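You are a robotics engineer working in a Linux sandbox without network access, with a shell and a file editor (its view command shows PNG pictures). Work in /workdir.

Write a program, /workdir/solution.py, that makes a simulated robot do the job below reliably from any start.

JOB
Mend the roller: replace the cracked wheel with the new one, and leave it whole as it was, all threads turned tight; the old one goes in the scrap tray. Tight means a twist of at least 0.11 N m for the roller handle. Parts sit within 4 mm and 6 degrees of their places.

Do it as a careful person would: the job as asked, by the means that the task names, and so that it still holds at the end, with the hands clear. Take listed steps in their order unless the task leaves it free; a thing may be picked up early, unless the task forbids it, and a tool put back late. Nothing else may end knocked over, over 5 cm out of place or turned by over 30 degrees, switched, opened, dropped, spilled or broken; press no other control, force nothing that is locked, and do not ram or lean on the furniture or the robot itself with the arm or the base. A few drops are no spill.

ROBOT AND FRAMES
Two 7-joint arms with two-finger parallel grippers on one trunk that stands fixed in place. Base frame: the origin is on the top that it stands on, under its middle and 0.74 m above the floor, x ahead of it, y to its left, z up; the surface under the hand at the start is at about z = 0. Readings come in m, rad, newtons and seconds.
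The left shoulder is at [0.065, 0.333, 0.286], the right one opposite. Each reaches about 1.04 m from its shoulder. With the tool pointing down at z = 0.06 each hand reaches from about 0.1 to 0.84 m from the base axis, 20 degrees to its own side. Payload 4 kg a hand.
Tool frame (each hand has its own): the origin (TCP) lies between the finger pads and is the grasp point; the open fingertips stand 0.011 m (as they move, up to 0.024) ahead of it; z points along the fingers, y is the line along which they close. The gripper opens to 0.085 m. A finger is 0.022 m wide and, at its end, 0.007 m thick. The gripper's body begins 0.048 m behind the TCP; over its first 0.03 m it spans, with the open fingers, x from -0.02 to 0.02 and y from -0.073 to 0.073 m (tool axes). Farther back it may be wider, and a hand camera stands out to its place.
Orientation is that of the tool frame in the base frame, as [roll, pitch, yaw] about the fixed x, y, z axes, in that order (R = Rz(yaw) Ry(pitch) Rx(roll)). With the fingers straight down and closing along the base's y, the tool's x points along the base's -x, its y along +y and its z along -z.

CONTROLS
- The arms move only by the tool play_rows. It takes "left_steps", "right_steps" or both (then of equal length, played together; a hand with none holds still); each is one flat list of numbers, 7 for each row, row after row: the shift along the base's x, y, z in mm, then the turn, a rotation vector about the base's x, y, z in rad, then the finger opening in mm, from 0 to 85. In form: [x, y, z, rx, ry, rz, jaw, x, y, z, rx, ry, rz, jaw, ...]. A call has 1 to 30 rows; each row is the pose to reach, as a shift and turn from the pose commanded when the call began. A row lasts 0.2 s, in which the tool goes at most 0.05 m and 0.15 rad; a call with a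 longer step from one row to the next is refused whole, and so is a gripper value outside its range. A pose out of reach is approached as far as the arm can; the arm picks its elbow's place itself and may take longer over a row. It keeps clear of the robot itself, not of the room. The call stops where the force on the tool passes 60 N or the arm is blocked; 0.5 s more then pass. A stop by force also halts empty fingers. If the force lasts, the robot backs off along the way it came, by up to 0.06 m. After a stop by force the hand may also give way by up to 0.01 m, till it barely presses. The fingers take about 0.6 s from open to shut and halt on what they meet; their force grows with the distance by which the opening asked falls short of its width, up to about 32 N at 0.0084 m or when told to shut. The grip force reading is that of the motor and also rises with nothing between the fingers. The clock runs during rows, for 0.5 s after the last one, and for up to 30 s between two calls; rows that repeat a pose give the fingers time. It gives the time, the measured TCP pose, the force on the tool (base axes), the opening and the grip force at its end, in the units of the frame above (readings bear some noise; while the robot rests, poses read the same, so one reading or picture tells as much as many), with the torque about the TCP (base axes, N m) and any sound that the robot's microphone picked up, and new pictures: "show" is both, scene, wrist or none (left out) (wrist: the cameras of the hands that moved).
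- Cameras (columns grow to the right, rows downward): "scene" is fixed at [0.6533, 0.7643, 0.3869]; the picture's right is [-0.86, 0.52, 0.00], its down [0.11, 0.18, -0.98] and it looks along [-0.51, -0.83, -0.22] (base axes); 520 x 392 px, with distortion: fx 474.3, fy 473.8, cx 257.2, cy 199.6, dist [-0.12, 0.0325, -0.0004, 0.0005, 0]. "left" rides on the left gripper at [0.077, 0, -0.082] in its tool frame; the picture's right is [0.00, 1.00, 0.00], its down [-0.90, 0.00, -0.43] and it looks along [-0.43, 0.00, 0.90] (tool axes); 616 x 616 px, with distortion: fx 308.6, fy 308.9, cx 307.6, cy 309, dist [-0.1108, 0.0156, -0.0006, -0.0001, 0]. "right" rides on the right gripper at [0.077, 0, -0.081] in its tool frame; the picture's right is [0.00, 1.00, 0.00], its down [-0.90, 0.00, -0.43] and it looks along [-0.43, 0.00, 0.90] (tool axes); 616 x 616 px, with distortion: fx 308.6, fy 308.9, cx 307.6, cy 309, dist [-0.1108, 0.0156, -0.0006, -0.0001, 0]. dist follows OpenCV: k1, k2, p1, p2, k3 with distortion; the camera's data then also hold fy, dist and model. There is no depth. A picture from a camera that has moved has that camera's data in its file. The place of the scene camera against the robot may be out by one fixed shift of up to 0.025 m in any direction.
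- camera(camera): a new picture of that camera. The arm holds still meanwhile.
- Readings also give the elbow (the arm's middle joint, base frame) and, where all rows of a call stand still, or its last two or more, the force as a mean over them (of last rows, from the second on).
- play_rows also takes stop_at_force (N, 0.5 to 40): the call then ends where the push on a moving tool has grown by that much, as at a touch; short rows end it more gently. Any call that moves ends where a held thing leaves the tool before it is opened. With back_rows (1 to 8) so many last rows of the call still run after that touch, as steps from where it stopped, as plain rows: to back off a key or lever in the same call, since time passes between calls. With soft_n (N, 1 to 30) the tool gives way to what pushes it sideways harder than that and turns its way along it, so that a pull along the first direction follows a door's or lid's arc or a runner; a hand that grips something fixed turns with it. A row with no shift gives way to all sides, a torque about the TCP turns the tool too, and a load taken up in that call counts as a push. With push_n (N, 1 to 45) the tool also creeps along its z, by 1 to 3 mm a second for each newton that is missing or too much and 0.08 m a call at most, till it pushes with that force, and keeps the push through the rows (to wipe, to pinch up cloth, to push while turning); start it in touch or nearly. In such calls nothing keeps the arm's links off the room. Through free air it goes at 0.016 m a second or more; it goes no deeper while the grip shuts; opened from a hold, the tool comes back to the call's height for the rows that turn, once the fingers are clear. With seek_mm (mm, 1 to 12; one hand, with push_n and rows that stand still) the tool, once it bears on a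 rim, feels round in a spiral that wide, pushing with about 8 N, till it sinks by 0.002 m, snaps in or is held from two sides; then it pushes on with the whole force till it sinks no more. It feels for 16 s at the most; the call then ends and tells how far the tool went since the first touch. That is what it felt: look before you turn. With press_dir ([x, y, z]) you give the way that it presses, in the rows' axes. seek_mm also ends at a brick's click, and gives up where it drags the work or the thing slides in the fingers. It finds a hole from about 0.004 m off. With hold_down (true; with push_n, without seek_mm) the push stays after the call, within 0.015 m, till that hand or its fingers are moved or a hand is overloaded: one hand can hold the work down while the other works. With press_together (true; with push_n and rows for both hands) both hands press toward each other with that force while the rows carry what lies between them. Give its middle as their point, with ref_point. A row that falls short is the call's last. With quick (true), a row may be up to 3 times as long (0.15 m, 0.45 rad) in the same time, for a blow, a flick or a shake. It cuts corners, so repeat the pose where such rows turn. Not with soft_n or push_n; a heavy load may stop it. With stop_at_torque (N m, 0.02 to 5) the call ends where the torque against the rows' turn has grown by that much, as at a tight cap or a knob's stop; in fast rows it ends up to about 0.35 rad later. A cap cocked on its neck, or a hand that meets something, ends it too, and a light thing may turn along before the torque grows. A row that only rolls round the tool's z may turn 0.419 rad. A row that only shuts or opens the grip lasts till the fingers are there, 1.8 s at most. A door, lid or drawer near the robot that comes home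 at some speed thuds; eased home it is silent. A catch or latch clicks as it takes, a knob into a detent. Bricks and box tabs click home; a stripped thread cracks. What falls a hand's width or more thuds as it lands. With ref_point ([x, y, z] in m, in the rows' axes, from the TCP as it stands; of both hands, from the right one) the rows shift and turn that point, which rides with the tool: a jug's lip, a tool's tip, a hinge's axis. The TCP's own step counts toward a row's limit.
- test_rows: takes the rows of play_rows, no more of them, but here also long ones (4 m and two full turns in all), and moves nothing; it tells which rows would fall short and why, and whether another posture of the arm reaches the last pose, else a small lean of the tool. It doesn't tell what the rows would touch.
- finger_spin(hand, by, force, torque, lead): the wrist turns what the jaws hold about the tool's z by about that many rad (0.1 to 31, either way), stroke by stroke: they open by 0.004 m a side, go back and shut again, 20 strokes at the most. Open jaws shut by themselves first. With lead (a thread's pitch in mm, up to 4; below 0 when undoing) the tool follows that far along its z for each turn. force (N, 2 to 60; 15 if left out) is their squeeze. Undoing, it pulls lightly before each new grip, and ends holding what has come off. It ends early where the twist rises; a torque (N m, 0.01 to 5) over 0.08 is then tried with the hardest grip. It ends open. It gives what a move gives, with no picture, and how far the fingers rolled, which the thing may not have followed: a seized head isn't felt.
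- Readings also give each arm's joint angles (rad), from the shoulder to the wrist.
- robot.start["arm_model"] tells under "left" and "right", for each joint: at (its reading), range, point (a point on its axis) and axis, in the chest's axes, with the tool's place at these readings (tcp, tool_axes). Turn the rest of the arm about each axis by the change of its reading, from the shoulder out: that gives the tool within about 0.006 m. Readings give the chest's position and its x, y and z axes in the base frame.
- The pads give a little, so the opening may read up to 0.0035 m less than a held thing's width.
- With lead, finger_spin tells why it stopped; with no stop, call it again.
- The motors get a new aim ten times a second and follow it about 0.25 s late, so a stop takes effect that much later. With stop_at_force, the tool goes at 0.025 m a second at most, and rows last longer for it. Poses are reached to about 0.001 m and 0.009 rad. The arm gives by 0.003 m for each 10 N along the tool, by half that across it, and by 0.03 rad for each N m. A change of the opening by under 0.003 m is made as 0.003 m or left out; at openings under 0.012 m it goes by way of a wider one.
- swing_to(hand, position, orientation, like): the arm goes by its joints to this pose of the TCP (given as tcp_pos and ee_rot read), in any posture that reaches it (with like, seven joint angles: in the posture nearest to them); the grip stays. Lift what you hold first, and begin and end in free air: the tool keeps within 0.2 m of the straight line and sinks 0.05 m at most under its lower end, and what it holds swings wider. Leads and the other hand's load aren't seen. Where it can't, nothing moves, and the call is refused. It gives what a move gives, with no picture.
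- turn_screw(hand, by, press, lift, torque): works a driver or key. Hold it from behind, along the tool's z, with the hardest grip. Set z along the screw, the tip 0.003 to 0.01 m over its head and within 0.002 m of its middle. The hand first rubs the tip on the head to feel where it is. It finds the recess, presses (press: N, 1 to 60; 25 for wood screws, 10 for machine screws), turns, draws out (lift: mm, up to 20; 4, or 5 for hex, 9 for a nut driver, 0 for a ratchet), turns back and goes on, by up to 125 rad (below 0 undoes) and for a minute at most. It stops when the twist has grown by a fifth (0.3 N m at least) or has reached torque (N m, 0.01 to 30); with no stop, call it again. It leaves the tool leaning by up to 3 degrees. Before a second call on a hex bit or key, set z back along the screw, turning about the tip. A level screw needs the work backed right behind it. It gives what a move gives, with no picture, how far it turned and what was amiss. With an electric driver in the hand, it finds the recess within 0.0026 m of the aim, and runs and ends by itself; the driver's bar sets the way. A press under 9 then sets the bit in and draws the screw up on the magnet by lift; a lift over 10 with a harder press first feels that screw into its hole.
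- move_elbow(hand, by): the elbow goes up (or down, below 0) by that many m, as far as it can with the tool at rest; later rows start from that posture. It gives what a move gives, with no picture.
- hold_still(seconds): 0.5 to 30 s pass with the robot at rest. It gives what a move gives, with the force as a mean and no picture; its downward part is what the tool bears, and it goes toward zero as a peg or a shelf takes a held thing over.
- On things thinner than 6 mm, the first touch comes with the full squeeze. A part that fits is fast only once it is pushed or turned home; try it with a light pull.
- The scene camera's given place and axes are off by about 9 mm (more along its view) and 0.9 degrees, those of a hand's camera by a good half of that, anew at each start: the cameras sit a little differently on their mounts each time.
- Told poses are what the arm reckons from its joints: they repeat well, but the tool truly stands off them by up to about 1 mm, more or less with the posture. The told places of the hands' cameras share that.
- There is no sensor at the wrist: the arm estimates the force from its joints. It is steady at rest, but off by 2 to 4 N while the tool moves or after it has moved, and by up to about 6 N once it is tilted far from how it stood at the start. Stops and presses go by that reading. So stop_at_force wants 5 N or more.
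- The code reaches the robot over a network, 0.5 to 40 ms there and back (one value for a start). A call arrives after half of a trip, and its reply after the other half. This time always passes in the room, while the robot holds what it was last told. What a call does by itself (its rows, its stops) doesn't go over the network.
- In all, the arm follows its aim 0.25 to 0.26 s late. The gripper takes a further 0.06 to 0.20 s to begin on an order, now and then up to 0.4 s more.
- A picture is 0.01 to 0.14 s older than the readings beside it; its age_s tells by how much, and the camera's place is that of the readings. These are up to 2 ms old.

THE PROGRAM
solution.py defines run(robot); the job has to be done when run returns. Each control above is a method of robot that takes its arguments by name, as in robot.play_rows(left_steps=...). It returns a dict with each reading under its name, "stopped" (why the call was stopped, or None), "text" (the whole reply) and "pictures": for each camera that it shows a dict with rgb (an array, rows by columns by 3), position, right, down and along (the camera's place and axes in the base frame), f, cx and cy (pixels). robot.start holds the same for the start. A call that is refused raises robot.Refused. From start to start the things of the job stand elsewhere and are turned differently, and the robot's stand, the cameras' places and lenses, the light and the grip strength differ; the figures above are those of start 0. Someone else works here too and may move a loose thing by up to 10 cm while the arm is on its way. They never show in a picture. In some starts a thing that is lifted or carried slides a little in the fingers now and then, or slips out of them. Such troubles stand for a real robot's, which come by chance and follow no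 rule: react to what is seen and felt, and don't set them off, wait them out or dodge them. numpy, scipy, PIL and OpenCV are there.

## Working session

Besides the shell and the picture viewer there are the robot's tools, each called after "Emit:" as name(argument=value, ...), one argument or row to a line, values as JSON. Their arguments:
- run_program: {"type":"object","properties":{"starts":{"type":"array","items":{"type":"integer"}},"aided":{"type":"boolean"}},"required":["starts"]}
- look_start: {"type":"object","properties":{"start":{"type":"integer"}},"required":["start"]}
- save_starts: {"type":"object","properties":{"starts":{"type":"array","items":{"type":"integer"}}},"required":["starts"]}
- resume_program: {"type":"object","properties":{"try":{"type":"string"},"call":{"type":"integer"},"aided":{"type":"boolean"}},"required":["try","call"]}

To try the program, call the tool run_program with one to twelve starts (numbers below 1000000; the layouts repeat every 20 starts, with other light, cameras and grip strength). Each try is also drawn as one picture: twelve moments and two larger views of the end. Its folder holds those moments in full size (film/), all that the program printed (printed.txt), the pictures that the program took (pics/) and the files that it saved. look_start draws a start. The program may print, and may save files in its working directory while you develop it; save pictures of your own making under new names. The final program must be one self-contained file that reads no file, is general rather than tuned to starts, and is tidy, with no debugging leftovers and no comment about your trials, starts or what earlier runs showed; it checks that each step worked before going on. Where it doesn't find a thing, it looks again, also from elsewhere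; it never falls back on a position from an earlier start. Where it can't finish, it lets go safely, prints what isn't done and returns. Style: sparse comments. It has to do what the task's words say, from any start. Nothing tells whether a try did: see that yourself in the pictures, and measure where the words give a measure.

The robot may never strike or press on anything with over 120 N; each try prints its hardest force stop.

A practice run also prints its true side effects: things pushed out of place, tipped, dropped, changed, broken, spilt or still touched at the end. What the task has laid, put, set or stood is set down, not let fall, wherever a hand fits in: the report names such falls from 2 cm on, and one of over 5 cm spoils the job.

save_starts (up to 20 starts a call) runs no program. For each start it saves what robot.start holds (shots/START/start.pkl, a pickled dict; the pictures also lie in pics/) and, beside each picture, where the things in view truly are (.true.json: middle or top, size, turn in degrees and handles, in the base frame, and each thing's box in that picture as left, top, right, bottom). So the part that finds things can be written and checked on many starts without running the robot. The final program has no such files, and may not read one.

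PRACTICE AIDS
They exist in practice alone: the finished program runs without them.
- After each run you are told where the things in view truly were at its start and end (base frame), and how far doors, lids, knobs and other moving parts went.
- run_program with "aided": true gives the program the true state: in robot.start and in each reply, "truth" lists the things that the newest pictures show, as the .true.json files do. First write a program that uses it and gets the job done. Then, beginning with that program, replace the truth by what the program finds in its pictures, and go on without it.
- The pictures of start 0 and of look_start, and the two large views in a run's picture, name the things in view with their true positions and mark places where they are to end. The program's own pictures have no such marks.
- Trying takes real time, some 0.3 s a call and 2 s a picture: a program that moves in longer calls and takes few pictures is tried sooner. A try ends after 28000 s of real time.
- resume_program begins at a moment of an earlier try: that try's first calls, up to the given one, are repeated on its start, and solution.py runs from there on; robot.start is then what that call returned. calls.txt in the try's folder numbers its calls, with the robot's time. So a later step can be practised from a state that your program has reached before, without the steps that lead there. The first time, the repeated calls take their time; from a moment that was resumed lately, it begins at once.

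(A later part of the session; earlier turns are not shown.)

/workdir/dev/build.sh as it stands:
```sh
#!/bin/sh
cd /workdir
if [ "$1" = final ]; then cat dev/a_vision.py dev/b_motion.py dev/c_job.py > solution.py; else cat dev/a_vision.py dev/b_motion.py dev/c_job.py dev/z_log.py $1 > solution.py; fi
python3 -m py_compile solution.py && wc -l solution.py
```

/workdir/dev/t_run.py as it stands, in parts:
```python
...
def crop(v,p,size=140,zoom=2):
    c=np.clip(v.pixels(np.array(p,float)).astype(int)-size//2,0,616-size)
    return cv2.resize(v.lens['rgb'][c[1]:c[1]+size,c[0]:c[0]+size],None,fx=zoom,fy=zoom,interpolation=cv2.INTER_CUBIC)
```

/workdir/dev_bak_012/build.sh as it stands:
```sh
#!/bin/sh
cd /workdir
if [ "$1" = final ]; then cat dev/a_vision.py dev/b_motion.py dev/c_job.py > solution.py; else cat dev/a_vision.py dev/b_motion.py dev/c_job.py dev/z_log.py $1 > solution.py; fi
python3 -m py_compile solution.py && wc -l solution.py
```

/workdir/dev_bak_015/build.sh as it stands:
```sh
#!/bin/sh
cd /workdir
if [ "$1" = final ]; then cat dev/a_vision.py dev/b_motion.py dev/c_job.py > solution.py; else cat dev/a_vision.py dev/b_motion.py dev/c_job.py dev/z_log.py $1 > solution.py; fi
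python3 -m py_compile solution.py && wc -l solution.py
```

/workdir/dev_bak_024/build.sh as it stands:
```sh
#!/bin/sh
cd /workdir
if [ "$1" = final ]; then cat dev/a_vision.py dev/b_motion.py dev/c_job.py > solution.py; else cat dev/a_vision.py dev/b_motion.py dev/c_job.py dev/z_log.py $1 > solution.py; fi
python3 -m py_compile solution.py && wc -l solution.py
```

View /workdir/runs/026_start112/film.png

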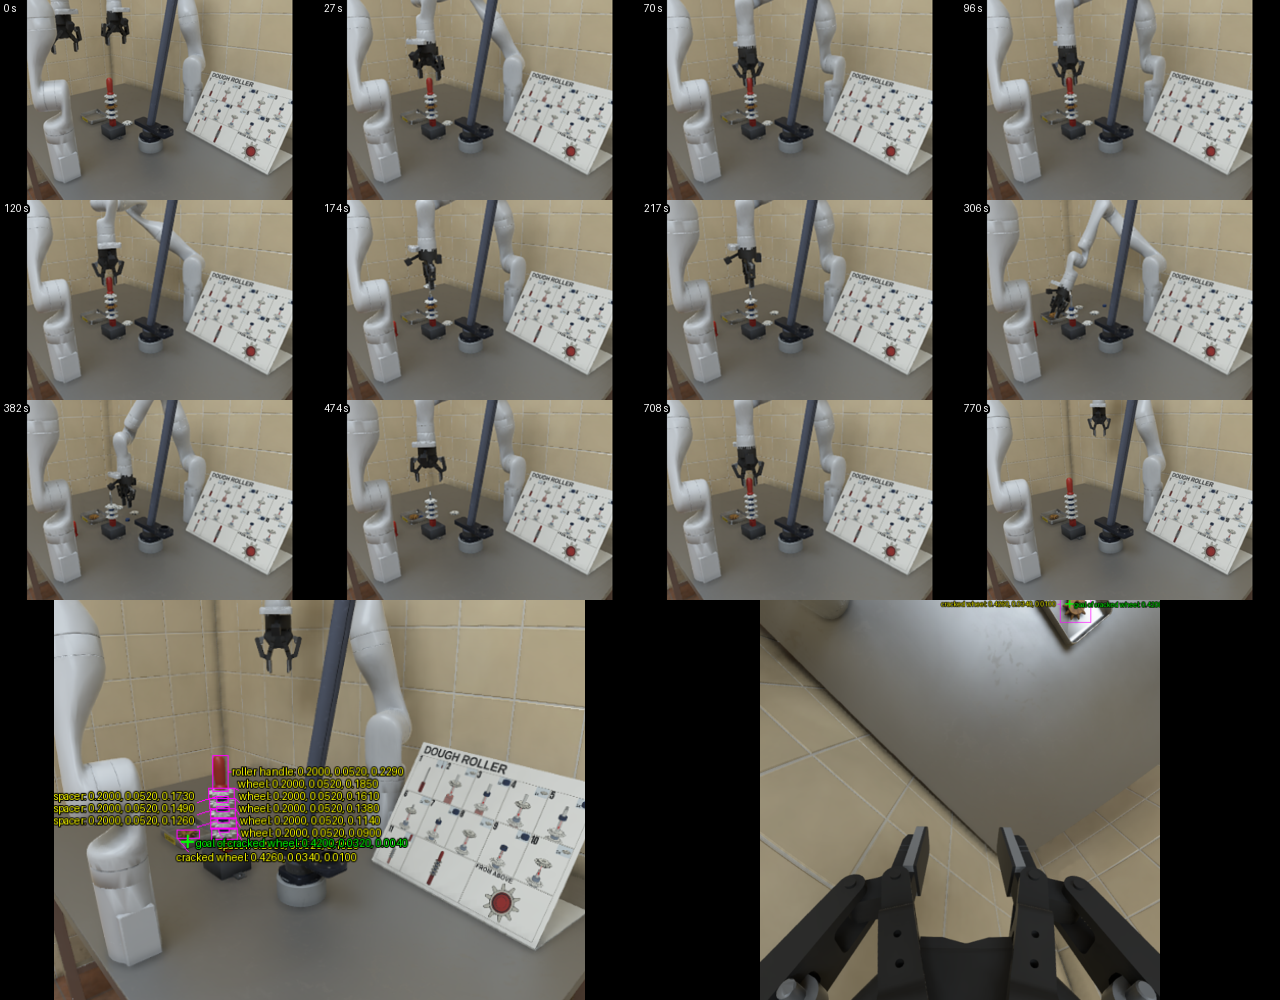

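```bash
cd /workdir && ls runs/026_start114 runs/026_start114/pics | head -30 && head -20 runs/026_start114/calls.txt | cut -c1-250; cat runs/026_start112/printed.txt; ls runs/025_start100; tail -5 runs/025_start100/log.txt
```

```text
runs/026_start114:
calls.txt
film
film.png
pics
printed.txt
solution.py

runs/026_start114/pics:
000_left.json
000_left.png
000_right.json
000_right.png
000_scene.json
000_scene.png
007_right.json
007_right.png
011_right.json
011_right.png
016_right.json
016_right.png
022_right.json
022_right.png
027_right.json
027_right.png
031_right.json
031_right.png
036_right.json
036_right.png
041_right.json
1 1.3 s test_rows
2 4.3 s play_rows
3 4.3 s test_rows
4 8.9 s play_rows
5 9.6 s play_rows
6 9.6 s camera
7 10.5 s test_rows
8 12.8 s play_rows
9 13.5 s play_rows
10 13.6 s camera
11 13.7 s test_rows
12 17.1 s play_rows
13 17.9 s play_rows
14 17.9 s camera
15 18.0 s test_rows
16 22.9 s play_rows
17 24.2 s play_rows
18 24.9 s play_rows
19 25.0 s camera
20 26.5 s test_rows
the spacer slipped from the fingers; looking again
the spacer slipped from the fingers; looking again
the spacer slipped from the fingers; looking again
The roller is mended and the cracked wheel lies in the scrap tray.
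calls.txt
dump.pkl
film
film.png
fits.png
log.txt
pics
printed.txt
room.png
solution.py
 706.8   reach r 36 c=0.33 [200.1, 51.3, 300.1] [0.0, 0.2, 120.3] q=[0.7, 0.3, -0.6, 1.6, 0.2, 1.3, 0.7]
 710.9   reach r 36 c=0.39 [200.0, 51.4, 299.3] [0.1, -0.4, 39.9] q=[0.9, 0.3, -0.4, 1.6, 0.1, 1.3, -0.6]
 711.6   fit axle handle 2 [199.9, 51.4, 229.5] yaw 0.5 tilt 0.2 q=0.95 
 711.6 WITHDRAW []
 717.1   reach r 114 c=0.82 [482.1, -336.2, 419.7] [-0.1, 0.3, 137.4] q=[-0.1, 0.3, -0.1, 1.2, 0.0, 1.7, 2.4]
```

```bash
cd /workdir && for s in 100 102; do echo == $s; grep -n -B7 -A10 -i "squarely\|RECOVER" runs/025_start$s/log.txt | cut -c1-170 | head -40; done
```

```text
== 100
83- 313.3   let go [422.2, 28.9, 27.0] [-0.0, 32.1, 90.1]
84- 315.7   fit rest cracked wheel 1 [423.0, 35.0, 9.9] yaw 18.0 tilt 0.2 q=0.95 
85- 315.7 MOUNT ['new wheel']
86- 319.8   reach r 70 c=0.42 [292.6, -47.3, 96.3] [0.3, -0.1, 76.7] q=[0.8, 0.5, -0.1, 2.1, 0.1, 0.6, 0.4]
87- 320.5   fit rest new wheel 1 [292.9, -47.8, 5.3] yaw 4.4 tilt 1.1 q=0.97 
88- 322.1   reach r 70 c=0.42 [293.5, -47.8, 96.7] [-0.2, -0.1, 76.1] q=[0.8, 0.5, -0.1, 2.1, 0.1, 0.6, 0.3]
89- 327.5   grip 0.0 [293.2, -47.4, 23.8] [0.0, 0.3, 76.4]
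90: 329.4 RECOVER ['new wheel']
91- 331.1 SEARCH ['new wheel', '']
92- 334.1   reach r 186 c=0.06 [266.6, -93.6, 320.4] [0.0, 14.7, 59.8] q=[0.6, -0.2, -0.1, 2.0, -0.1, 1.1, 0.3]
93- 334.8   fit rest new wheel 1 [329.5, -89.0, 5.9] yaw 10.5 tilt 0.2 q=0.89 
94- 337.0   reach r 168 c=0.38 [258.7, -12.2, 336.9] [0.2, 0.2, 60.4] q=[0.8, 0.2, -0.3, 1.6, 0.0, 1.4, -0.0]
95- 337.7   fit rest new wheel 1 [329.8, -89.2, 5.9] yaw 10.3 tilt 0.4 q=0.95 
96- 337.7 MOUNT ['new wheel']
97- 342.0   reach r 70 c=0.30 [329.2, -89.0, 96.3] [-0.2, -0.2, 10.4] q=[0.7, 0.5, -0.1, 2.1, 0.0, 0.6, -0.6]
98- 342.7   fit rest new wheel 1 [329.5, -89.5, 5.3] yaw 10.1 tilt 1.8 q=0.75 
99- 344.3   reach r 70 c=0.23 [330.0, -90.4, 96.2] [-0.1, -0.1, 9.8] q=[0.7, 0.5, -0.1, 2.1, 0.0, 0.6, -0.6]
100- 350.8   grip 54.4 [329.3, -89.5, 21.3] [0.3, 0.1, 9.9]
== 102
97- 330.6   reach l 36 c=0.15 [197.9, -48.7, 260.2] [0.1, 0.1, -140.0] q=[1.4, 0.3, 0.3, 1.7, -0.1, 1.2, 1.3]
98- 331.3   fit axle new wheel 2 [198.2, -48.7, 137.2] yaw 17.3 tilt 0.2 q=0.70 
99- 331.3 MOUNT ['spacer']
100- 335.2   reach l 140 c=0.08 [456.6, -114.1, 100.3] [0.0, -0.0, -126.1] q=[1.0, 0.9, 0.3, 1.2, -0.3, 1.1, 1.6]
101- 336.0   fit rest spacer 1 [456.5, -112.9, 6.3] yaw -2.3 tilt 0.4 q=1.00 
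102- 337.4   reach l 140 c=0.06 [456.5, -112.9, 99.8] [-0.0, -0.0, -126.2] q=[1.0, 0.9, 0.3, 1.2, -0.3, 1.1, 1.6]
103- 342.4   grip 0.0 [456.5, -112.4, 24.7] [-0.2, -0.0, -126.1]
104: 343.7 RECOVER ['spacer']
105- 345.4 SEARCH ['spacer', '']
106- 348.8   reach l 168 c=0.10 [456.6, -59.3, 320.2] [-0.1, 15.0, -89.9] q=[0.9, 0.5, 0.5, 1.2, -0.4, 1.3, 1.1]
107- 351.3   fit rest spacer 1 [424.6, -196.9, 6.0] yaw -0.0 tilt 0.2 q=1.00 
108- 353.4   reach l 198 c=0.38 [341.2, -49.9, 310.5] [0.1, 30.0, -90.1] q=[1.0, 0.2, 0.4, 1.8, -0.6, 0.9, 1.2]
109- 354.1   fit rest spacer 1 [424.0, -197.0, 6.0] yaw 0.2 tilt 0.0 q=1.00 
110- 354.1 MOUNT ['spacer']
111- 359.8   reach l 140 c=1.44 [422.7, -198.1, 102.0] [0.1, -5.8, -179.9] q=[1.1, 0.9, 0.2, 1.1, -0.1, 1.1, 2.2]
112- 360.5   fit rest spacer 1 [425.2, -197.1, 6.2] yaw -3.8 tilt 0.0 q=1.00 
113- 362.3   reach l 140 c=1.33 [421.1, -195.5, 102.7] [-0.1, -11.2, -197.9] q=[1.1, 0.9, 0.2, 1.2, -0.0, 0.9, 2.5]
114- 369.6   grip 23.5 [421.1, -195.8, 27.4] [0.3, -10.9, -198.3]
```

View /workdir/runs/026_start118/film.png

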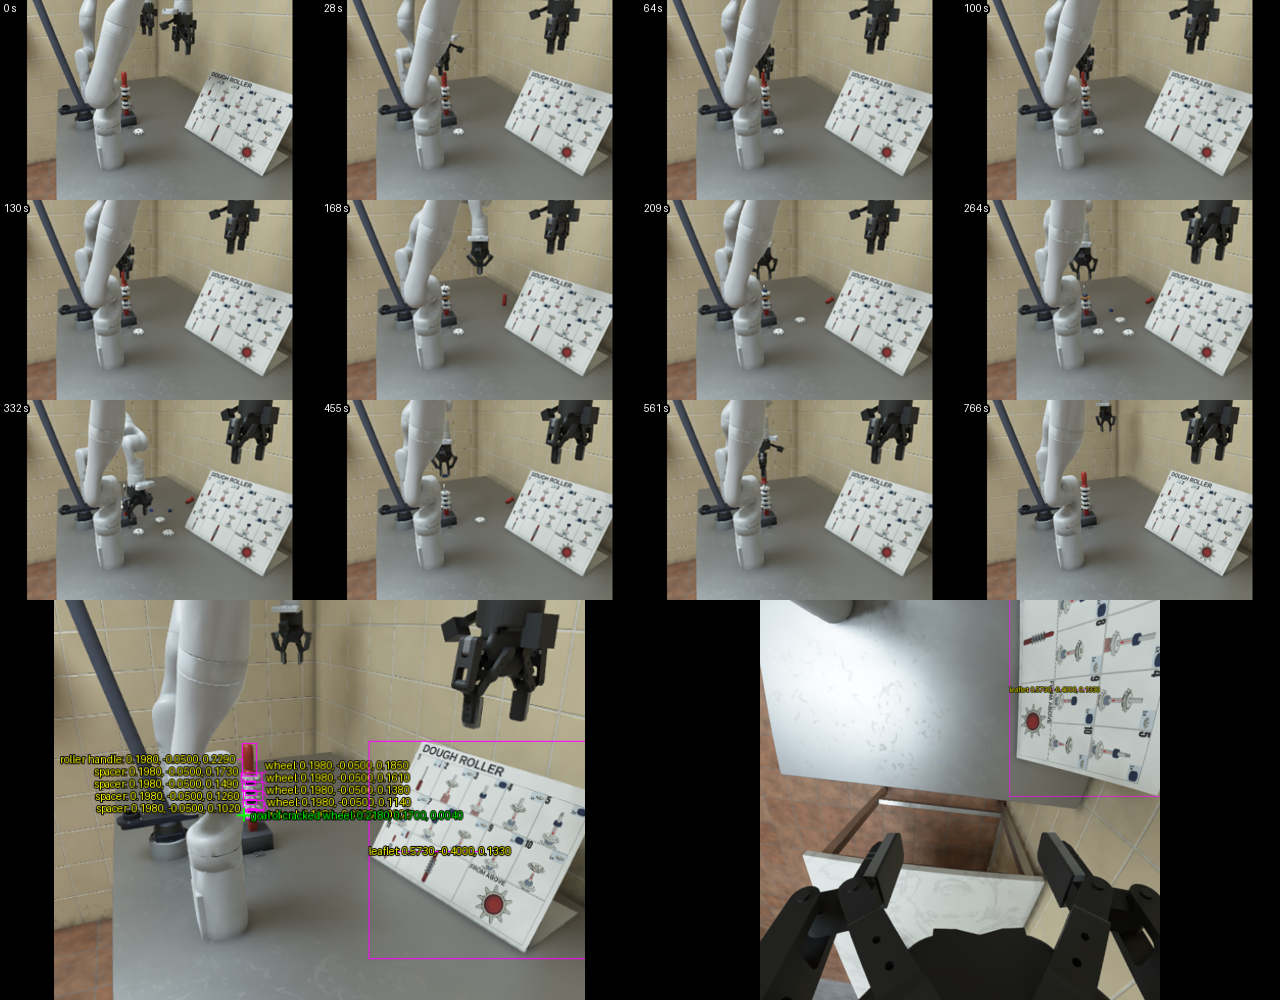

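```bash
cd /workdir && python3 - <<'E'
from PIL import Image
import glob
ims=[]
for s in range(112,124):
    im=Image.open(f'runs/026_start{s}/film.png').convert('RGB')
    w,h=im.size
    ims.append(im.crop((int(w*0.75),400,w,600)).resize((400,250)))
M=Image.new('RGB',(1600,750))
for i,im in enumerate(ims): M.paste(im,((i%4)*400,(i//4)*250))
M.save('/tmp/ends026.png')
E
cmp solution.py runs/026_start118/solution.py && echo same
```

```text
same
```

```bash
cd /workdir && cp solution.py final_026.py && for s in 113 114 116 118; do echo == $s; grep -n finger_spin runs/026_start$s/calls.txt | tail -3;  ls runs/026_start$s/pics | tail -2; done
cat > solution.py <<'E'
import numpy as np
def run(robot):
    s = robot.start
    side = min(('left', 'right'), key=lambda k: s[k + '_tcp_pos'][2])
    key = side + '_steps'
    def rows(angle, jaw, n=3):
        return robot.play_rows(**{key: [0, 0, 0, 0, 0, angle, jaw] * n})
    print(side, s[side + '_tcp_pos'], s[side + '_opening'])
    for sense, name in ((-1, 'doing up'), (1, 'undoing')):
        rows(0, 40)
        rows(0, 0); r = rows(0, 0)
        y0, t0 = r[side + '_ee_rot'][2], r[side + '_torque'][2]
        out = []
        for k in range(7):
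            rows(sense * 0.03, 0, 2)
            r = robot.hold_still(seconds=0.6)
            out.append((round(float(np.degrees((r[side + '_ee_rot'][2] - y0 + np.pi) % (2 * np.pi) - np.pi)), 1), round(r[side + '_torque'][2] - t0, 3)))
        print(name, r[side + '_opening'], out)
    rows(0, 40)
E
```

```text
== 113
431:431 639.4 s finger_spin
447:447 670.3 s finger_spin
459:459 692.1 s finger_spin
514_left.json
514_left.png
== 114
538:538 745.5 s finger_spin
551:551 772.0 s finger_spin
563:563 793.5 s finger_spin
623_right.json
623_right.png
== 116
534:534 745.3 s finger_spin
547:547 817.1 s finger_spin
560:560 842.8 s finger_spin
621_right.json
621_right.png
== 118
479:479 700.9 s finger_spin
495:495 731.4 s finger_spin
507:507 752.5 s finger_spin
564_left.json
564_left.png
```

Emit:
resume_program(
  try="026_start113",
  call=459,
)

```text
start 113: the program ran to its end; ended at 731 s after 35 calls; force stops 0; side effects: none; picture: runs/027_start113/film.png
truly, at the start (base frame, m): wheel middle [0.198, -0.05, 0.09], turned -90.0 degrees; spacer middle [0.198, -0.05, 0.102], turned -90.0 degrees; wheel middle [0.198, -0.05, 0.114], turned -90.0 degrees; spacer middle [0.198, -0.05, 0.126], turned -90.0 degrees; wheel middle [0.174, -0.192, 0.006], turned -173.0 degrees; spacer middle [0.198, -0.05, 0.149], turned -90.0 degrees; wheel middle [0.198, -0.05, 0.161], turned -90.0 degrees; spacer middle [0.198, -0.05, 0.173], turned -90.0 degrees; wheel middle [0.198, -0.05, 0.185], turned -90.0 degrees; roller handle middle [0.198, -0.05, 0.229], turned -90.0 degrees; cracked wheel middle [0.198, -0.05, 0.138], turned -90.0 degrees; scrap tray top [0.218, 0.17, 0.004], turned -90.0 degrees; leaflet middle [0.518, -0.281, 0.133], turned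 -78.0 degrees; dough roller axle middle [0.198, -0.05, 0.107], turned -90.0 degrees
truly, at the end (base frame, m): wheel middle [0.198, -0.05, 0.09], turned -89.0 degrees; spacer middle [0.198, -0.05, 0.102], turned -89.0 degrees; wheel middle [0.198, -0.05, 0.114], turned -89.0 degrees; spacer middle [0.198, -0.05, 0.126], turned -89.0 degrees; wheel middle [0.198, -0.05, 0.138], turned 163.0 degrees; spacer middle [0.198, -0.05, 0.149], turned -63.0 degrees; wheel middle [0.198, -0.05, 0.161], turned 20.0 degrees; spacer middle [0.198, -0.05, 0.173], turned -89.0 degrees; wheel middle [0.198, -0.05, 0.185], turned -89.0 degrees; roller handle middle [0.198, -0.05, 0.229], turned 118.0 degrees; cracked wheel middle [0.217, 0.175, 0.01], turned -68.0 degrees; scrap tray top [0.218, 0.17, 0.004], turned -90.0 degrees; dough roller axle middle [0.198, -0.05, 0.107], turned -88.0 degrees; scrap tray middle [0.218, 0.17, 0.013], turned -90.0 degrees; leaflet middle [0.518, -0.281, 0.133], turned -78.0 degrees
left [0.2001, -0.0492, 0.251] 0.0384
doing up 0.0259 [(-1.9, 0.11), (-3.5, 0.14), (-4.5, 0.49), (-6.4, 0.54), (-8.2, 0.52), (-9.6, 0.5), (-11.7, 0.39)]
undoing 0.0259 [(1.5, 0.06), (3.3, 0.08), (4.8, -0.19), (6.4, -0.22), (8.2, -0.16), (10.0, -0.17), (11.7, -0.12)]
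```

Emit:
resume_program(
  try="026_start118",
  call=507,
)

```text
start 118: the program ran to its end; ended at 790 s after 35 calls; force stops 0; side effects: none; picture: runs/028_start118/film.png
truly, at the start (base frame, m): wheel middle [0.198, -0.05, 0.09], turned -90.0 degrees; spacer middle [0.198, -0.05, 0.102], turned -90.0 degrees; wheel middle [0.198, -0.05, 0.114], turned -90.0 degrees; spacer middle [0.198, -0.05, 0.126], turned -90.0 degrees; wheel middle [0.222, -0.167, 0.006], turned -109.0 degrees; spacer middle [0.198, -0.05, 0.149], turned -90.0 degrees; wheel middle [0.198, -0.05, 0.161], turned -90.0 degrees; spacer middle [0.198, -0.05, 0.173], turned -90.0 degrees; wheel middle [0.198, -0.05, 0.185], turned -90.0 degrees; roller handle middle [0.198, -0.05, 0.229], turned -90.0 degrees; cracked wheel middle [0.198, -0.05, 0.138], turned -90.0 degrees; scrap tray top [0.218, 0.17, 0.004], turned -90.0 degrees; leaflet middle [0.573, -0.4, 0.133], turned -79.0 degrees; dough roller axle middle [0.198, -0.05, 0.107], turned -90.0 degrees; scrap tray middle [0.218, 0.17, 0.013], turned -90.0 degrees
truly, at the end (base frame, m): wheel middle [0.198, -0.05, 0.09], turned -88.0 degrees; spacer middle [0.198, -0.05, 0.102], turned -88.0 degrees; wheel middle [0.198, -0.05, 0.114], turned -88.0 degrees; spacer middle [0.198, -0.05, 0.126], turned -88.0 degrees; wheel middle [0.198, -0.05, 0.138], turned -124.0 degrees; spacer middle [0.198, -0.05, 0.149], turned -179.0 degrees; wheel middle [0.198, -0.05, 0.161], turned -89.0 degrees; spacer middle [0.198, -0.05, 0.173], turned -71.0 degrees; wheel middle [0.198, -0.05, 0.185], turned -124.0 degrees; roller handle middle [0.198, -0.05, 0.229], turned -86.0 degrees; cracked wheel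 middle [0.216, 0.172, 0.01], turned 0.0 degrees; scrap tray top [0.218, 0.17, 0.004], turned -90.0 degrees; dough roller axle middle [0.198, -0.05, 0.107], turned -88.0 degrees; scrap tray middle [0.218, 0.17, 0.013], turned -90.0 degrees; leaflet middle [0.573, -0.4, 0.133], turned -79.0 degrees
left [0.1985, -0.0505, 0.2493] 0.0385
doing up 0.0255 [(-1.3, -0.07), (-2.0, 0.6), (-3.7, 0.69), (-5.2, 0.77), (-6.9, 0.7), (-8.6, 0.57), (-10.4, 0.62)]
undoing 0.0255 [(1.7, 0.02), (3.5, -0.05), (4.7, -0.28), (6.6, -0.2), (8.4, -0.2), (10.0, -0.18), (11.9, -0.18)]
```

```bash
cd /workdir && dev/build.sh final && cmp solution.py final_026.py && echo restored
```

```text
1527 solution.py
restored
```

Emit:
run_program(
  starts=[4124,5125,6126,7127,8128,9129,10130,11131,12132,13134,14135,15136],
)

```text
start 4124: the program ran to its end; ended at 739 s after 505 calls; force stops 0; side effects: none; picture: runs/029_start4124/film.png
truly, at the start (base frame, m): wheel middle [0.198, -0.05, 0.09], turned -90.0 degrees; spacer middle [0.198, -0.05, 0.102], turned -90.0 degrees; wheel middle [0.198, -0.05, 0.114], turned -90.0 degrees; spacer middle [0.198, -0.05, 0.126], turned -90.0 degrees; wheel middle [0.245, -0.215, 0.006], turned 132.0 degrees; spacer middle [0.198, -0.05, 0.149], turned -90.0 degrees; wheel middle [0.198, -0.05, 0.161], turned -90.0 degrees; spacer middle [0.198, -0.05, 0.173], turned -90.0 degrees; wheel middle [0.198, -0.05, 0.185], turned -90.0 degrees; roller handle middle [0.198, -0.05, 0.229], turned -90.0 degrees; cracked wheel middle [0.198, -0.05, 0.138], turned -90.0 degrees; scrap tray top [0.218, 0.17, 0.004], turned -90.0 degrees; leaflet middle [0.531, -0.276, 0.133], turned -74.0 degrees; dough roller axle middle [0.198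, -0.05, 0.107], turned -90.0 degrees
truly, at the end (base frame, m): wheel middle [0.198, -0.05, 0.09], turned -90.0 degrees; spacer middle [0.198, -0.05, 0.102], turned -90.0 degrees; wheel middle [0.198, -0.05, 0.114], turned -90.0 degrees; spacer middle [0.198, -0.05, 0.126], turned -90.0 degrees; wheel middle [0.198, -0.05, 0.138], turned 92.0 degrees; spacer middle [0.198, -0.05, 0.149], turned -142.0 degrees; wheel middle [0.198, -0.05, 0.161], turned -126.0 degrees; spacer middle [0.198, -0.05, 0.173], turned -90.0 degrees; wheel middle [0.198, -0.05, 0.185], turned -90.0 degrees; roller handle middle [0.198, -0.05, 0.229], turned -46.0 degrees; cracked wheel middle [0.215, 0.174, 0.01], turned -36.0 degrees; scrap tray top [0.218, 0.17, 0.004], turned -90.0 degrees; leaflet middle [0.531, -0.276, 0.133], turned -74.0 degrees
the spacer slipped from the fingers; looking again
The roller is mended and the cracked wheel lies in the scrap tray.

start 5125: the program ran to its end; ended at 770 s after 513 calls; force stops 0; side effects: none; picture: runs/029_start5125/film.png
truly, at the start (base frame, m): wheel middle [0.198, 0.25, 0.09], turned -90.0 degrees; spacer middle [0.198, 0.25, 0.102], turned -90.0 degrees; wheel middle [0.198, 0.25, 0.114], turned -90.0 degrees; spacer middle [0.198, 0.25, 0.126], turned -90.0 degrees; wheel middle [0.271, 0.093, 0.006], turned -90.0 degrees; spacer middle [0.198, 0.25, 0.149], turned -90.0 degrees; wheel middle [0.198, 0.25, 0.161], turned -90.0 degrees; spacer middle [0.198, 0.25, 0.173], turned -90.0 degrees; wheel middle [0.198, 0.25, 0.185], turned -90.0 degrees; roller handle middle [0.198, 0.25, 0.229], turned -90.0 degrees; cracked wheel middle [0.198, 0.25, 0.138], turned -90.0 degrees; scrap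 tray top [0.218, 0.47, 0.004], turned -90.0 degrees; leaflet middle [0.506, -0.003, 0.133], turned -108.0 degrees; dough roller axle middle [0.198, 0.25, 0.107], turned -90.0 degrees; scrap tray middle [0.218, 0.47, 0.013], turned -90.0 degrees
truly, at the end (base frame, m): wheel middle [0.198, 0.25, 0.09], turned -89.0 degrees; spacer middle [0.198, 0.25, 0.102], turned -89.0 degrees; wheel middle [0.198, 0.25, 0.114], turned -89.0 degrees; spacer middle [0.198, 0.25, 0.126], turned -89.0 degrees; wheel middle [0.198, 0.25, 0.138], turned -89.0 degrees; spacer middle [0.198, 0.25, 0.149], turned -72.0 degrees; wheel middle [0.198, 0.25, 0.161], turned -54.0 degrees; spacer middle [0.198, 0.25, 0.173], turned -130.0 degrees; wheel middle [0.198, 0.25, 0.185], turned -90.0 degrees; roller handle middle [0.198, 0.25, 0.229], turned 172.0 degrees; cracked wheel middle [0.22, 0.47, 0.01], turned -72.0 degrees; scrap tray top [0.218, 0.47, 0.004], turned -90.0 degrees
The roller is mended and the cracked wheel lies in the scrap tray.

start 6126: the program ran to its end; ended at 722 s after 484 calls; force stops 0; side effects: none; picture: runs/029_start6126/film.png
truly, at the start (base frame, m): wheel middle [0.5, -0.052, 0.09], turned 0.0 degrees; spacer middle [0.5, -0.052, 0.102], turned 0.0 degrees; wheel middle [0.5, -0.052, 0.114], turned 0.0 degrees; spacer middle [0.5, -0.052, 0.126], turned 0.0 degrees; wheel middle [0.732, -0.018, 0.006], turned 19.0 degrees; spacer middle [0.5, -0.052, 0.149], turned 0.0 degrees; wheel middle [0.5, -0.052, 0.161], turned 0.0 degrees; spacer middle [0.5, -0.052, 0.173], turned 0.0 degrees; wheel middle [0.5, -0.052, 0.185], turned 0.0 degrees; roller handle middle [0.5, -0.052, 0.229], turned 0.0 degrees; cracked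 wheel middle [0.5, -0.052, 0.138], turned 0.0 degrees; scrap tray top [0.28, -0.032, 0.004], turned 0.0 degrees; dough roller axle middle [0.5, -0.052, 0.107], turned 0.0 degrees; scrap tray middle [0.28, -0.032, 0.013], turned 0.0 degrees
truly, at the end (base frame, m): wheel middle [0.5, -0.052, 0.09], turned 0.0 degrees; spacer middle [0.5, -0.052, 0.102], turned 0.0 degrees; wheel middle [0.5, -0.052, 0.114], turned 0.0 degrees; spacer middle [0.5, -0.052, 0.126], turned 0.0 degrees; wheel middle [0.5, -0.052, 0.138], turned 0.0 degrees; spacer middle [0.5, -0.052, 0.149], turned 19.0 degrees; wheel middle [0.5, -0.052, 0.161], turned -72.0 degrees; spacer middle [0.5, -0.052, 0.173], turned 1.0 degrees; wheel middle [0.5, -0.052, 0.185], turned 1.0 degrees; roller handle middle [0.5, -0.052, 0.229], turned 6.0 degrees; cracked wheel middle [0.279, -0.025, 0.01], turned 52.0 degrees; scrap tray top [0.28, -0.032, 0.004], turned 0.0 degrees
The roller is mended and the cracked wheel lies in the scrap tray.

start 7127: the program ran to its end; ended at 761 s after 513 calls; force stops 0; side effects: none; picture: runs/029_start7127/film.png
truly, at the start (base frame, m): wheel middle [0.5, -0.052, 0.09], turned 0.0 degrees; spacer middle [0.5, -0.052, 0.102], turned 0.0 degrees; wheel middle [0.5, -0.052, 0.114], turned 0.0 degrees; spacer middle [0.5, -0.052, 0.126], turned 0.0 degrees; wheel middle [0.511, 0.058, 0.006], turned 113.0 degrees; spacer middle [0.5, -0.052, 0.149], turned 0.0 degrees; wheel middle [0.5, -0.052, 0.161], turned 0.0 degrees; spacer middle [0.5, -0.052, 0.173], turned 0.0 degrees; wheel middle [0.5, -0.052, 0.185], turned 0.0 degrees; roller handle middle [0.5, -0.052, 0.229], turned 0.0 degrees; cracked wheel middle [0.5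, -0.052, 0.138], turned 0.0 degrees; scrap tray top [0.28, -0.032, 0.004], turned 0.0 degrees; dough roller axle middle [0.5, -0.052, 0.107], turned 0.0 degrees; scrap tray middle [0.28, -0.032, 0.013], turned 0.0 degrees
truly, at the end (base frame, m): wheel middle [0.5, -0.052, 0.09], turned 0.0 degrees; spacer middle [0.5, -0.052, 0.102], turned 0.0 degrees; wheel middle [0.5, -0.052, 0.114], turned 0.0 degrees; spacer middle [0.5, -0.052, 0.126], turned 0.0 degrees; wheel middle [0.5, -0.052, 0.138], turned 75.0 degrees; spacer middle [0.5, -0.052, 0.149], turned 53.0 degrees; wheel middle [0.5, -0.052, 0.161], turned 0.0 degrees; spacer middle [0.5, -0.052, 0.173], turned -36.0 degrees; wheel middle [0.5, -0.052, 0.185], turned 0.0 degrees; roller handle middle [0.5, -0.052, 0.229], turned 172.0 degrees; cracked wheel middle [0.284, -0.028, 0.01], turned 54.0 degrees; scrap tray top [0.28, -0.032, 0.004], turned 0.0 degrees
The roller is mended and the cracked wheel lies in the scrap tray.

start 8128: the program ran to its end; ended at 723 s after 495 calls; force stops 0; side effects: none; picture: runs/029_start8128/film.png
truly, at the start (base frame, m): wheel middle [0.5, -0.052, 0.09], turned 0.0 degrees; spacer middle [0.5, -0.052, 0.102], turned 0.0 degrees; wheel middle [0.5, -0.052, 0.114], turned 0.0 degrees; spacer middle [0.5, -0.052, 0.126], turned 0.0 degrees; wheel middle [0.555, 0.059, 0.006], turned 180.0 degrees; spacer middle [0.5, -0.052, 0.149], turned 0.0 degrees; wheel middle [0.5, -0.052, 0.161], turned 0.0 degrees; spacer middle [0.5, -0.052, 0.173], turned 0.0 degrees; wheel middle [0.5, -0.052, 0.185], turned 0.0 degrees; roller handle middle [0.5, -0.052, 0.229], turned 0.0 degrees; cracked wheel middle [0.5, -0.052, 0.138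], turned 0.0 degrees; scrap tray top [0.28, -0.032, 0.004], turned 0.0 degrees; dough roller axle middle [0.5, -0.052, 0.107], turned 0.0 degrees; scrap tray middle [0.28, -0.032, 0.013], turned 0.0 degrees
truly, at the end (base frame, m): wheel middle [0.501, -0.052, 0.09], turned -2.0 degrees; spacer middle [0.501, -0.052, 0.102], turned -2.0 degrees; wheel middle [0.501, -0.052, 0.114], turned -2.0 degrees; spacer middle [0.501, -0.052, 0.126], turned -2.0 degrees; wheel middle [0.501, -0.052, 0.138], turned 106.0 degrees; spacer middle [0.5, -0.052, 0.149], turned 18.0 degrees; wheel middle [0.5, -0.052, 0.161], turned -37.0 degrees; spacer middle [0.5, -0.052, 0.173], turned 34.0 degrees; wheel middle [0.5, -0.052, 0.185], turned -2.0 degrees; roller handle middle [0.5, -0.052, 0.229], turned 4.0 degrees; cracked wheel middle [0.285, -0.036, 0.01], turned 57.0 degrees; scrap tray top [0.28, -0.032, 0.004], turned 0.0 degrees
The roller is mended and the cracked wheel lies in the scrap tray.

start 9129: the program ran to its end; ended at 711 s after 480 calls; force stops 0; side effects: none; picture: runs/029_start9129/film.png
truly, at the start (base frame, m): wheel middle [0.198, -0.05, 0.09], turned -90.0 degrees; spacer middle [0.198, -0.05, 0.102], turned -90.0 degrees; wheel middle [0.198, -0.05, 0.114], turned -90.0 degrees; spacer middle [0.198, -0.05, 0.126], turned -90.0 degrees; wheel middle [0.116, 0.047, 0.006], turned -146.0 degrees; spacer middle [0.198, -0.05, 0.149], turned -90.0 degrees; wheel middle [0.198, -0.05, 0.161], turned -90.0 degrees; spacer middle [0.198, -0.05, 0.173], turned -90.0 degrees; wheel middle [0.198, -0.05, 0.185], turned -90.0 degrees; roller handle middle [0.198, -0.05, 0.229], turned -90.0 degrees; cracked wheel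 middle [0.198, -0.05, 0.138], turned -90.0 degrees; scrap tray top [0.218, 0.17, 0.004], turned -90.0 degrees; scrap tray middle [0.218, 0.17, 0.013], turned -90.0 degrees; dough roller axle middle [0.198, -0.05, 0.107], turned -90.0 degrees
truly, at the end (base frame, m): wheel middle [0.198, -0.05, 0.09], turned -89.0 degrees; spacer middle [0.198, -0.05, 0.102], turned -89.0 degrees; wheel middle [0.198, -0.05, 0.114], turned -89.0 degrees; spacer middle [0.198, -0.05, 0.126], turned -89.0 degrees; wheel middle [0.198, -0.05, 0.138], turned 163.0 degrees; spacer middle [0.198, -0.05, 0.149], turned -75.0 degrees; wheel middle [0.198, -0.05, 0.161], turned -125.0 degrees; spacer middle [0.198, -0.05, 0.173], turned -53.0 degrees; wheel middle [0.198, -0.05, 0.185], turned -125.0 degrees; roller handle middle [0.198, -0.05, 0.229], turned 113.0 degrees; cracked wheel middle [0.215, 0.174, 0.01], turned -37.0 degrees; scrap tray top [0.218, 0.17, 0.004], turned -90.0 degrees; leaflet middle [0.541, -0.324, 0.133], turned -89.0 degrees
The roller is mended and the cracked wheel lies in the scrap tray.

start 10130: the program ran to its end; ended at 679 s after 462 calls; force stops 0; side effects: none; picture: runs/029_start10130/film.png
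truly, at the start (base frame, m): wheel middle [0.198, -0.05, 0.09], turned -90.0 degrees; wheel middle [0.198, -0.05, 0.114], turned -90.0 degrees; wheel middle [0.238, -0.186, 0.006], turned 159.0 degrees; wheel middle [0.198, -0.05, 0.161], turned -90.0 degrees; spacer middle [0.198, -0.05, 0.173], turned -90.0 degrees; wheel middle [0.198, -0.05, 0.185], turned -90.0 degrees; roller handle middle [0.198, -0.05, 0.229], turned -90.0 degrees; cracked wheel middle [0.198, -0.05, 0.138], turned -90.0 degrees; scrap tray top [0.218, 0.17, 0.004], turned -90.0 degrees; leaflet middle [0.559, -0.273, 0.133], turned -100.0 degrees; dough roller axle middle [0.198, -0.05, 0.107], turned -90.0 degrees; scrap tray middle [0.218, 0.17, 0.013], turned -90.0 degrees
truly, at the end (base frame, m): wheel middle [0.197, -0.05, 0.09], turned -90.0 degrees; wheel middle [0.197, -0.05, 0.114], turned -90.0 degrees; wheel middle [0.197, -0.05, 0.138], turned 126.0 degrees; wheel middle [0.198, -0.05, 0.161], turned -126.0 degrees; wheel middle [0.198, -0.05, 0.185], turned -90.0 degrees; roller handle middle [0.198, -0.05, 0.229], turned -73.0 degrees; cracked wheel middle [0.213, 0.169, 0.01], turned -36.0 degrees; scrap tray top [0.218, 0.17, 0.004], turned -90.0 degrees
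The roller is mended and the cracked wheel lies in the scrap tray.

start 11131: the program ran to its end; ended at 706 s after 488 calls; force stops 0; side effects: none; picture: runs/029_start11131/film.png
truly, at the start (base frame, m): wheel middle [0.198, -0.05, 0.09], turned -90.0 degrees; spacer middle [0.198, -0.05, 0.102], turned -90.0 degrees; wheel middle [0.198, -0.05, 0.114], turned -90.0 degrees; spacer middle [0.198, -0.05, 0.126], turned -90.0 degrees; wheel middle [0.277, -0.149, 0.006], turned -128.0 degrees; spacer middle [0.198, -0.05, 0.149], turned -90.0 degrees; wheel middle [0.198, -0.05, 0.161], turned -90.0 degrees; spacer middle [0.198, -0.05, 0.173], turned -90.0 degrees; wheel middle [0.198, -0.05, 0.185], turned -90.0 degrees; roller handle middle [0.198, -0.05, 0.229], turned -90.0 degrees; cracked wheel middle [0.198, -0.05, 0.138], turned -90.0 degrees; scrap tray top [0.218, 0.17, 0.004], turned -90.0 degrees; dough roller axle middle [0.198, -0.05, 0.107], turned -90.0 degrees; leaflet middle [0.474, -0.436, 0.133], turned -79.0 degrees; scrap tray middle [0.218, 0.17, 0.013], turned -90.0 degrees
truly, at the end (base frame, m): wheel middle [0.198, -0.05, 0.09], turned -91.0 degrees; spacer middle [0.198, -0.05, 0.102], turned -91.0 degrees; wheel middle [0.198, -0.05, 0.114], turned -91.0 degrees; spacer middle [0.198, -0.05, 0.126], turned -91.0 degrees; wheel middle [0.198, -0.05, 0.138], turned 91.0 degrees; spacer middle [0.198, -0.05, 0.149], turned -149.0 degrees; wheel middle [0.198, -0.05, 0.161], turned -92.0 degrees; spacer middle [0.198, -0.05, 0.173], turned -39.0 degrees; wheel middle [0.198, -0.05, 0.185], turned -92.0 degrees; roller handle middle [0.198, -0.05, 0.229], turned 138.0 degrees; cracked wheel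 middle [0.214, 0.172, 0.01], turned -36.0 degrees; scrap tray top [0.218, 0.17, 0.004], turned -90.0 degrees; leaflet middle [0.474, -0.436, 0.133], turned -79.0 degrees
the new wheel slipped from the fingers; looking again
The roller is mended and the cracked wheel lies in the scrap tray.

start 12132: the program ran to its end; ended at 227 s after 156 calls; force stops 0; side effects: none; picture: runs/029_start12132/film.png
truly, at the start (base frame, m): wheel middle [0.2, 0.052, 0.09], turned 180.0 degrees; spacer middle [0.2, 0.052, 0.102], turned 180.0 degrees; wheel middle [0.2, 0.052, 0.114], turned 180.0 degrees; spacer middle [0.2, 0.052, 0.126], turned 180.0 degrees; wheel middle [0.246, -0.058, 0.006], turned -113.0 degrees; spacer middle [0.2, 0.052, 0.149], turned 180.0 degrees; wheel middle [0.2, 0.052, 0.161], turned 180.0 degrees; spacer middle [0.2, 0.052, 0.173], turned 180.0 degrees; wheel middle [0.2, 0.052, 0.185], turned 180.0 degrees; roller handle middle [0.2, 0.052, 0.229], turned 180.0 degrees; cracked wheel middle [0.2, 0.052, 0.138], turned 180.0 degrees; scrap tray top [0.42, 0.032, 0.004], turned 180.0 degrees; dough roller axle middle [0.2, 0.052, 0.107], turned 180.0 degrees; scrap tray middle [0.42, 0.032, 0.013], turned 180.0 degrees
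truly, at the end (base frame, m): wheel middle [0.2, 0.052, 0.09], turned -179.0 degrees; spacer middle [0.2, 0.052, 0.102], turned -179.0 degrees; wheel middle [0.2, 0.052, 0.114], turned -179.0 degrees; spacer middle [0.2, 0.052, 0.126], turned -179.0 degrees; wheel middle [0.246, -0.058, 0.006], turned -113.0 degrees; spacer middle [0.2, 0.052, 0.149], turned -179.0 degrees; wheel middle [0.2, 0.052, 0.161], turned -179.0 degrees; spacer middle [0.2, 0.052, 0.173], turned -179.0 degrees; wheel middle [0.2, 0.052, 0.185], turned -179.0 degrees; roller handle middle [0.334, 0.132, 0.014], turned 23.0 degrees; cracked wheel middle [0.2, 0.052, 0.138], turned -179.0 degrees; scrap tray top [0.42, 0.031, 0.004], turned -179.0 degrees
Stopped: no free place for the handle. Not done: take off the handle; take off the wheel; take off the spacer; take off the wheel; take off the spacer; put the cracked wheel in the tray; put on the new wheel; put on the spacer; put on the wheel; put on the spacer; put on the wheel; screw the handle on tight.

start 13134: the program ran to its end; ended at 728 s after 502 calls; force stops 0; side effects: none; picture: runs/029_start13134/film.png
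truly, at the start (base frame, m): wheel middle [0.5, -0.052, 0.09], turned 0.0 degrees; spacer middle [0.5, -0.052, 0.102], turned 0.0 degrees; wheel middle [0.5, -0.052, 0.114], turned 0.0 degrees; spacer middle [0.5, -0.052, 0.126], turned 0.0 degrees; wheel middle [0.507, -0.204, 0.006], turned 99.0 degrees; spacer middle [0.5, -0.052, 0.149], turned 0.0 degrees; wheel middle [0.5, -0.052, 0.161], turned 0.0 degrees; spacer middle [0.5, -0.052, 0.173], turned 0.0 degrees; wheel middle [0.5, -0.052, 0.185], turned 0.0 degrees; roller handle middle [0.5, -0.052, 0.229], turned 0.0 degrees; cracked wheel middle [0.5, -0.052, 0.138], turned 0.0 degrees; scrap tray top [0.28, -0.032, 0.004], turned 0.0 degrees; dough roller axle middle [0.5, -0.052, 0.107], turned 0.0 degrees; scrap tray middle [0.28, -0.032, 0.013], turned 0.0 degrees
truly, at the end (base frame, m): wheel middle [0.5, -0.051, 0.09], turned 0.0 degrees; spacer middle [0.5, -0.051, 0.102], turned 0.0 degrees; wheel middle [0.5, -0.051, 0.114], turned 0.0 degrees; spacer middle [0.5, -0.051, 0.126], turned 0.0 degrees; wheel middle [0.5, -0.051, 0.138], turned 110.0 degrees; spacer middle [0.5, -0.051, 0.149], turned 11.0 degrees; wheel middle [0.5, -0.051, 0.161], turned 1.0 degrees; spacer middle [0.5, -0.052, 0.173], turned 34.0 degrees; wheel middle [0.5, -0.052, 0.185], turned 36.0 degrees; roller handle middle [0.5, -0.052, 0.229], turned 9.0 degrees; cracked wheel middle [0.283, -0.033, 0.01], turned 30.0 degrees; scrap tray top [0.28, -0.032, 0.004], turned 0.0 degrees
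the wheel was not gripped squarely; looking again
The roller is mended and the cracked wheel lies in the scrap tray.

start 14135: the program ran to its end; ended at 877 s after 592 calls; force stops 0; side effects: none; picture: runs/029_start14135/film.png
truly, at the start (base frame, m): wheel middle [0.198, 0.3, 0.09], turned -90.0 degrees; spacer middle [0.198, 0.3, 0.102], turned -90.0 degrees; wheel middle [0.198, 0.3, 0.114], turned -90.0 degrees; spacer middle [0.198, 0.3, 0.126], turned -90.0 degrees; wheel middle [0.318, 0.268, 0.006], turned 131.0 degrees; spacer middle [0.198, 0.3, 0.149], turned -90.0 degrees; wheel middle [0.198, 0.3, 0.161], turned -90.0 degrees; spacer middle [0.198, 0.3, 0.173], turned -90.0 degrees; wheel middle [0.198, 0.3, 0.185], turned -90.0 degrees; roller handle middle [0.198, 0.3, 0.229], turned -90.0 degrees; cracked wheel middle [0.198, 0.3, 0.138], turned -90.0 degrees; scrap tray top [0.218, 0.52, 0.004], turned -90.0 degrees; dough roller axle middle [0.198, 0.3, 0.107], turned -90.0 degrees; scrap tray middle [0.218, 0.52, 0.013], turned -90.0 degrees
truly, at the end (base frame, m): wheel middle [0.198, 0.3, 0.09], turned -89.0 degrees; spacer middle [0.198, 0.3, 0.102], turned -89.0 degrees; wheel middle [0.198, 0.3, 0.114], turned -89.0 degrees; spacer middle [0.198, 0.3, 0.126], turned -89.0 degrees; wheel middle [0.198, 0.3, 0.138], turned -161.0 degrees; spacer middle [0.198, 0.3, 0.149], turned -69.0 degrees; wheel middle [0.198, 0.3, 0.161], turned -90.0 degrees; spacer middle [0.198, 0.3, 0.173], turned -140.0 degrees; wheel middle [0.198, 0.3, 0.185], turned -17.0 degrees; roller handle middle [0.198, 0.3, 0.229], turned -145.0 degrees; cracked wheel middle [0.23, 0.525, 0.01], turned -71.0 degrees; scrap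 tray top [0.218, 0.52, 0.004], turned -90.0 degrees
the spacer was not gripped squarely; looking again
The roller is mended and the cracked wheel lies in the scrap tray.

start 15136: the program ran to its end; ended at 874 s after 584 calls; force stops 0; side effects: none; picture: runs/029_start15136/film.png
truly, at the start (base frame, m): wheel middle [0.198, 0.2, 0.09], turned -90.0 degrees; wheel middle [0.198, 0.2, 0.114], turned -90.0 degrees; wheel middle [0.306, 0.136, 0.006], turned -159.0 degrees; spacer middle [0.198, 0.2, 0.149], turned -90.0 degrees; wheel middle [0.198, 0.2, 0.161], turned -90.0 degrees; spacer middle [0.198, 0.2, 0.173], turned -90.0 degrees; wheel middle [0.198, 0.2, 0.185], turned -90.0 degrees; roller handle middle [0.198, 0.2, 0.229], turned -90.0 degrees; cracked wheel middle [0.198, 0.2, 0.138], turned -90.0 degrees; scrap tray top [0.218, 0.42, 0.004], turned -90.0 degrees; leaflet middle [0.566, -0.082, 0.133], turned -76.0 degrees; dough roller axle middle [0.198, 0.2, 0.107], turned -90.0 degrees; scrap tray middle [0.218, 0.42, 0.013], turned -90.0 degrees
truly, at the end (base frame, m): wheel middle [0.198, 0.2, 0.09], turned -90.0 degrees; roller handle middle [0.198, 0.2, 0.229], turned 113.0 degrees; cracked wheel middle [0.217, 0.42, 0.01], turned 107.0 degrees; scrap tray top [0.218, 0.42, 0.004], turned -90.0 degrees; leaflet middle [0.566, -0.082, 0.133], turned -76.0 degrees
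the cracked wheel was not gripped squarely; looking again
The roller is mended and the cracked wheel lies in the scrap tray.
```

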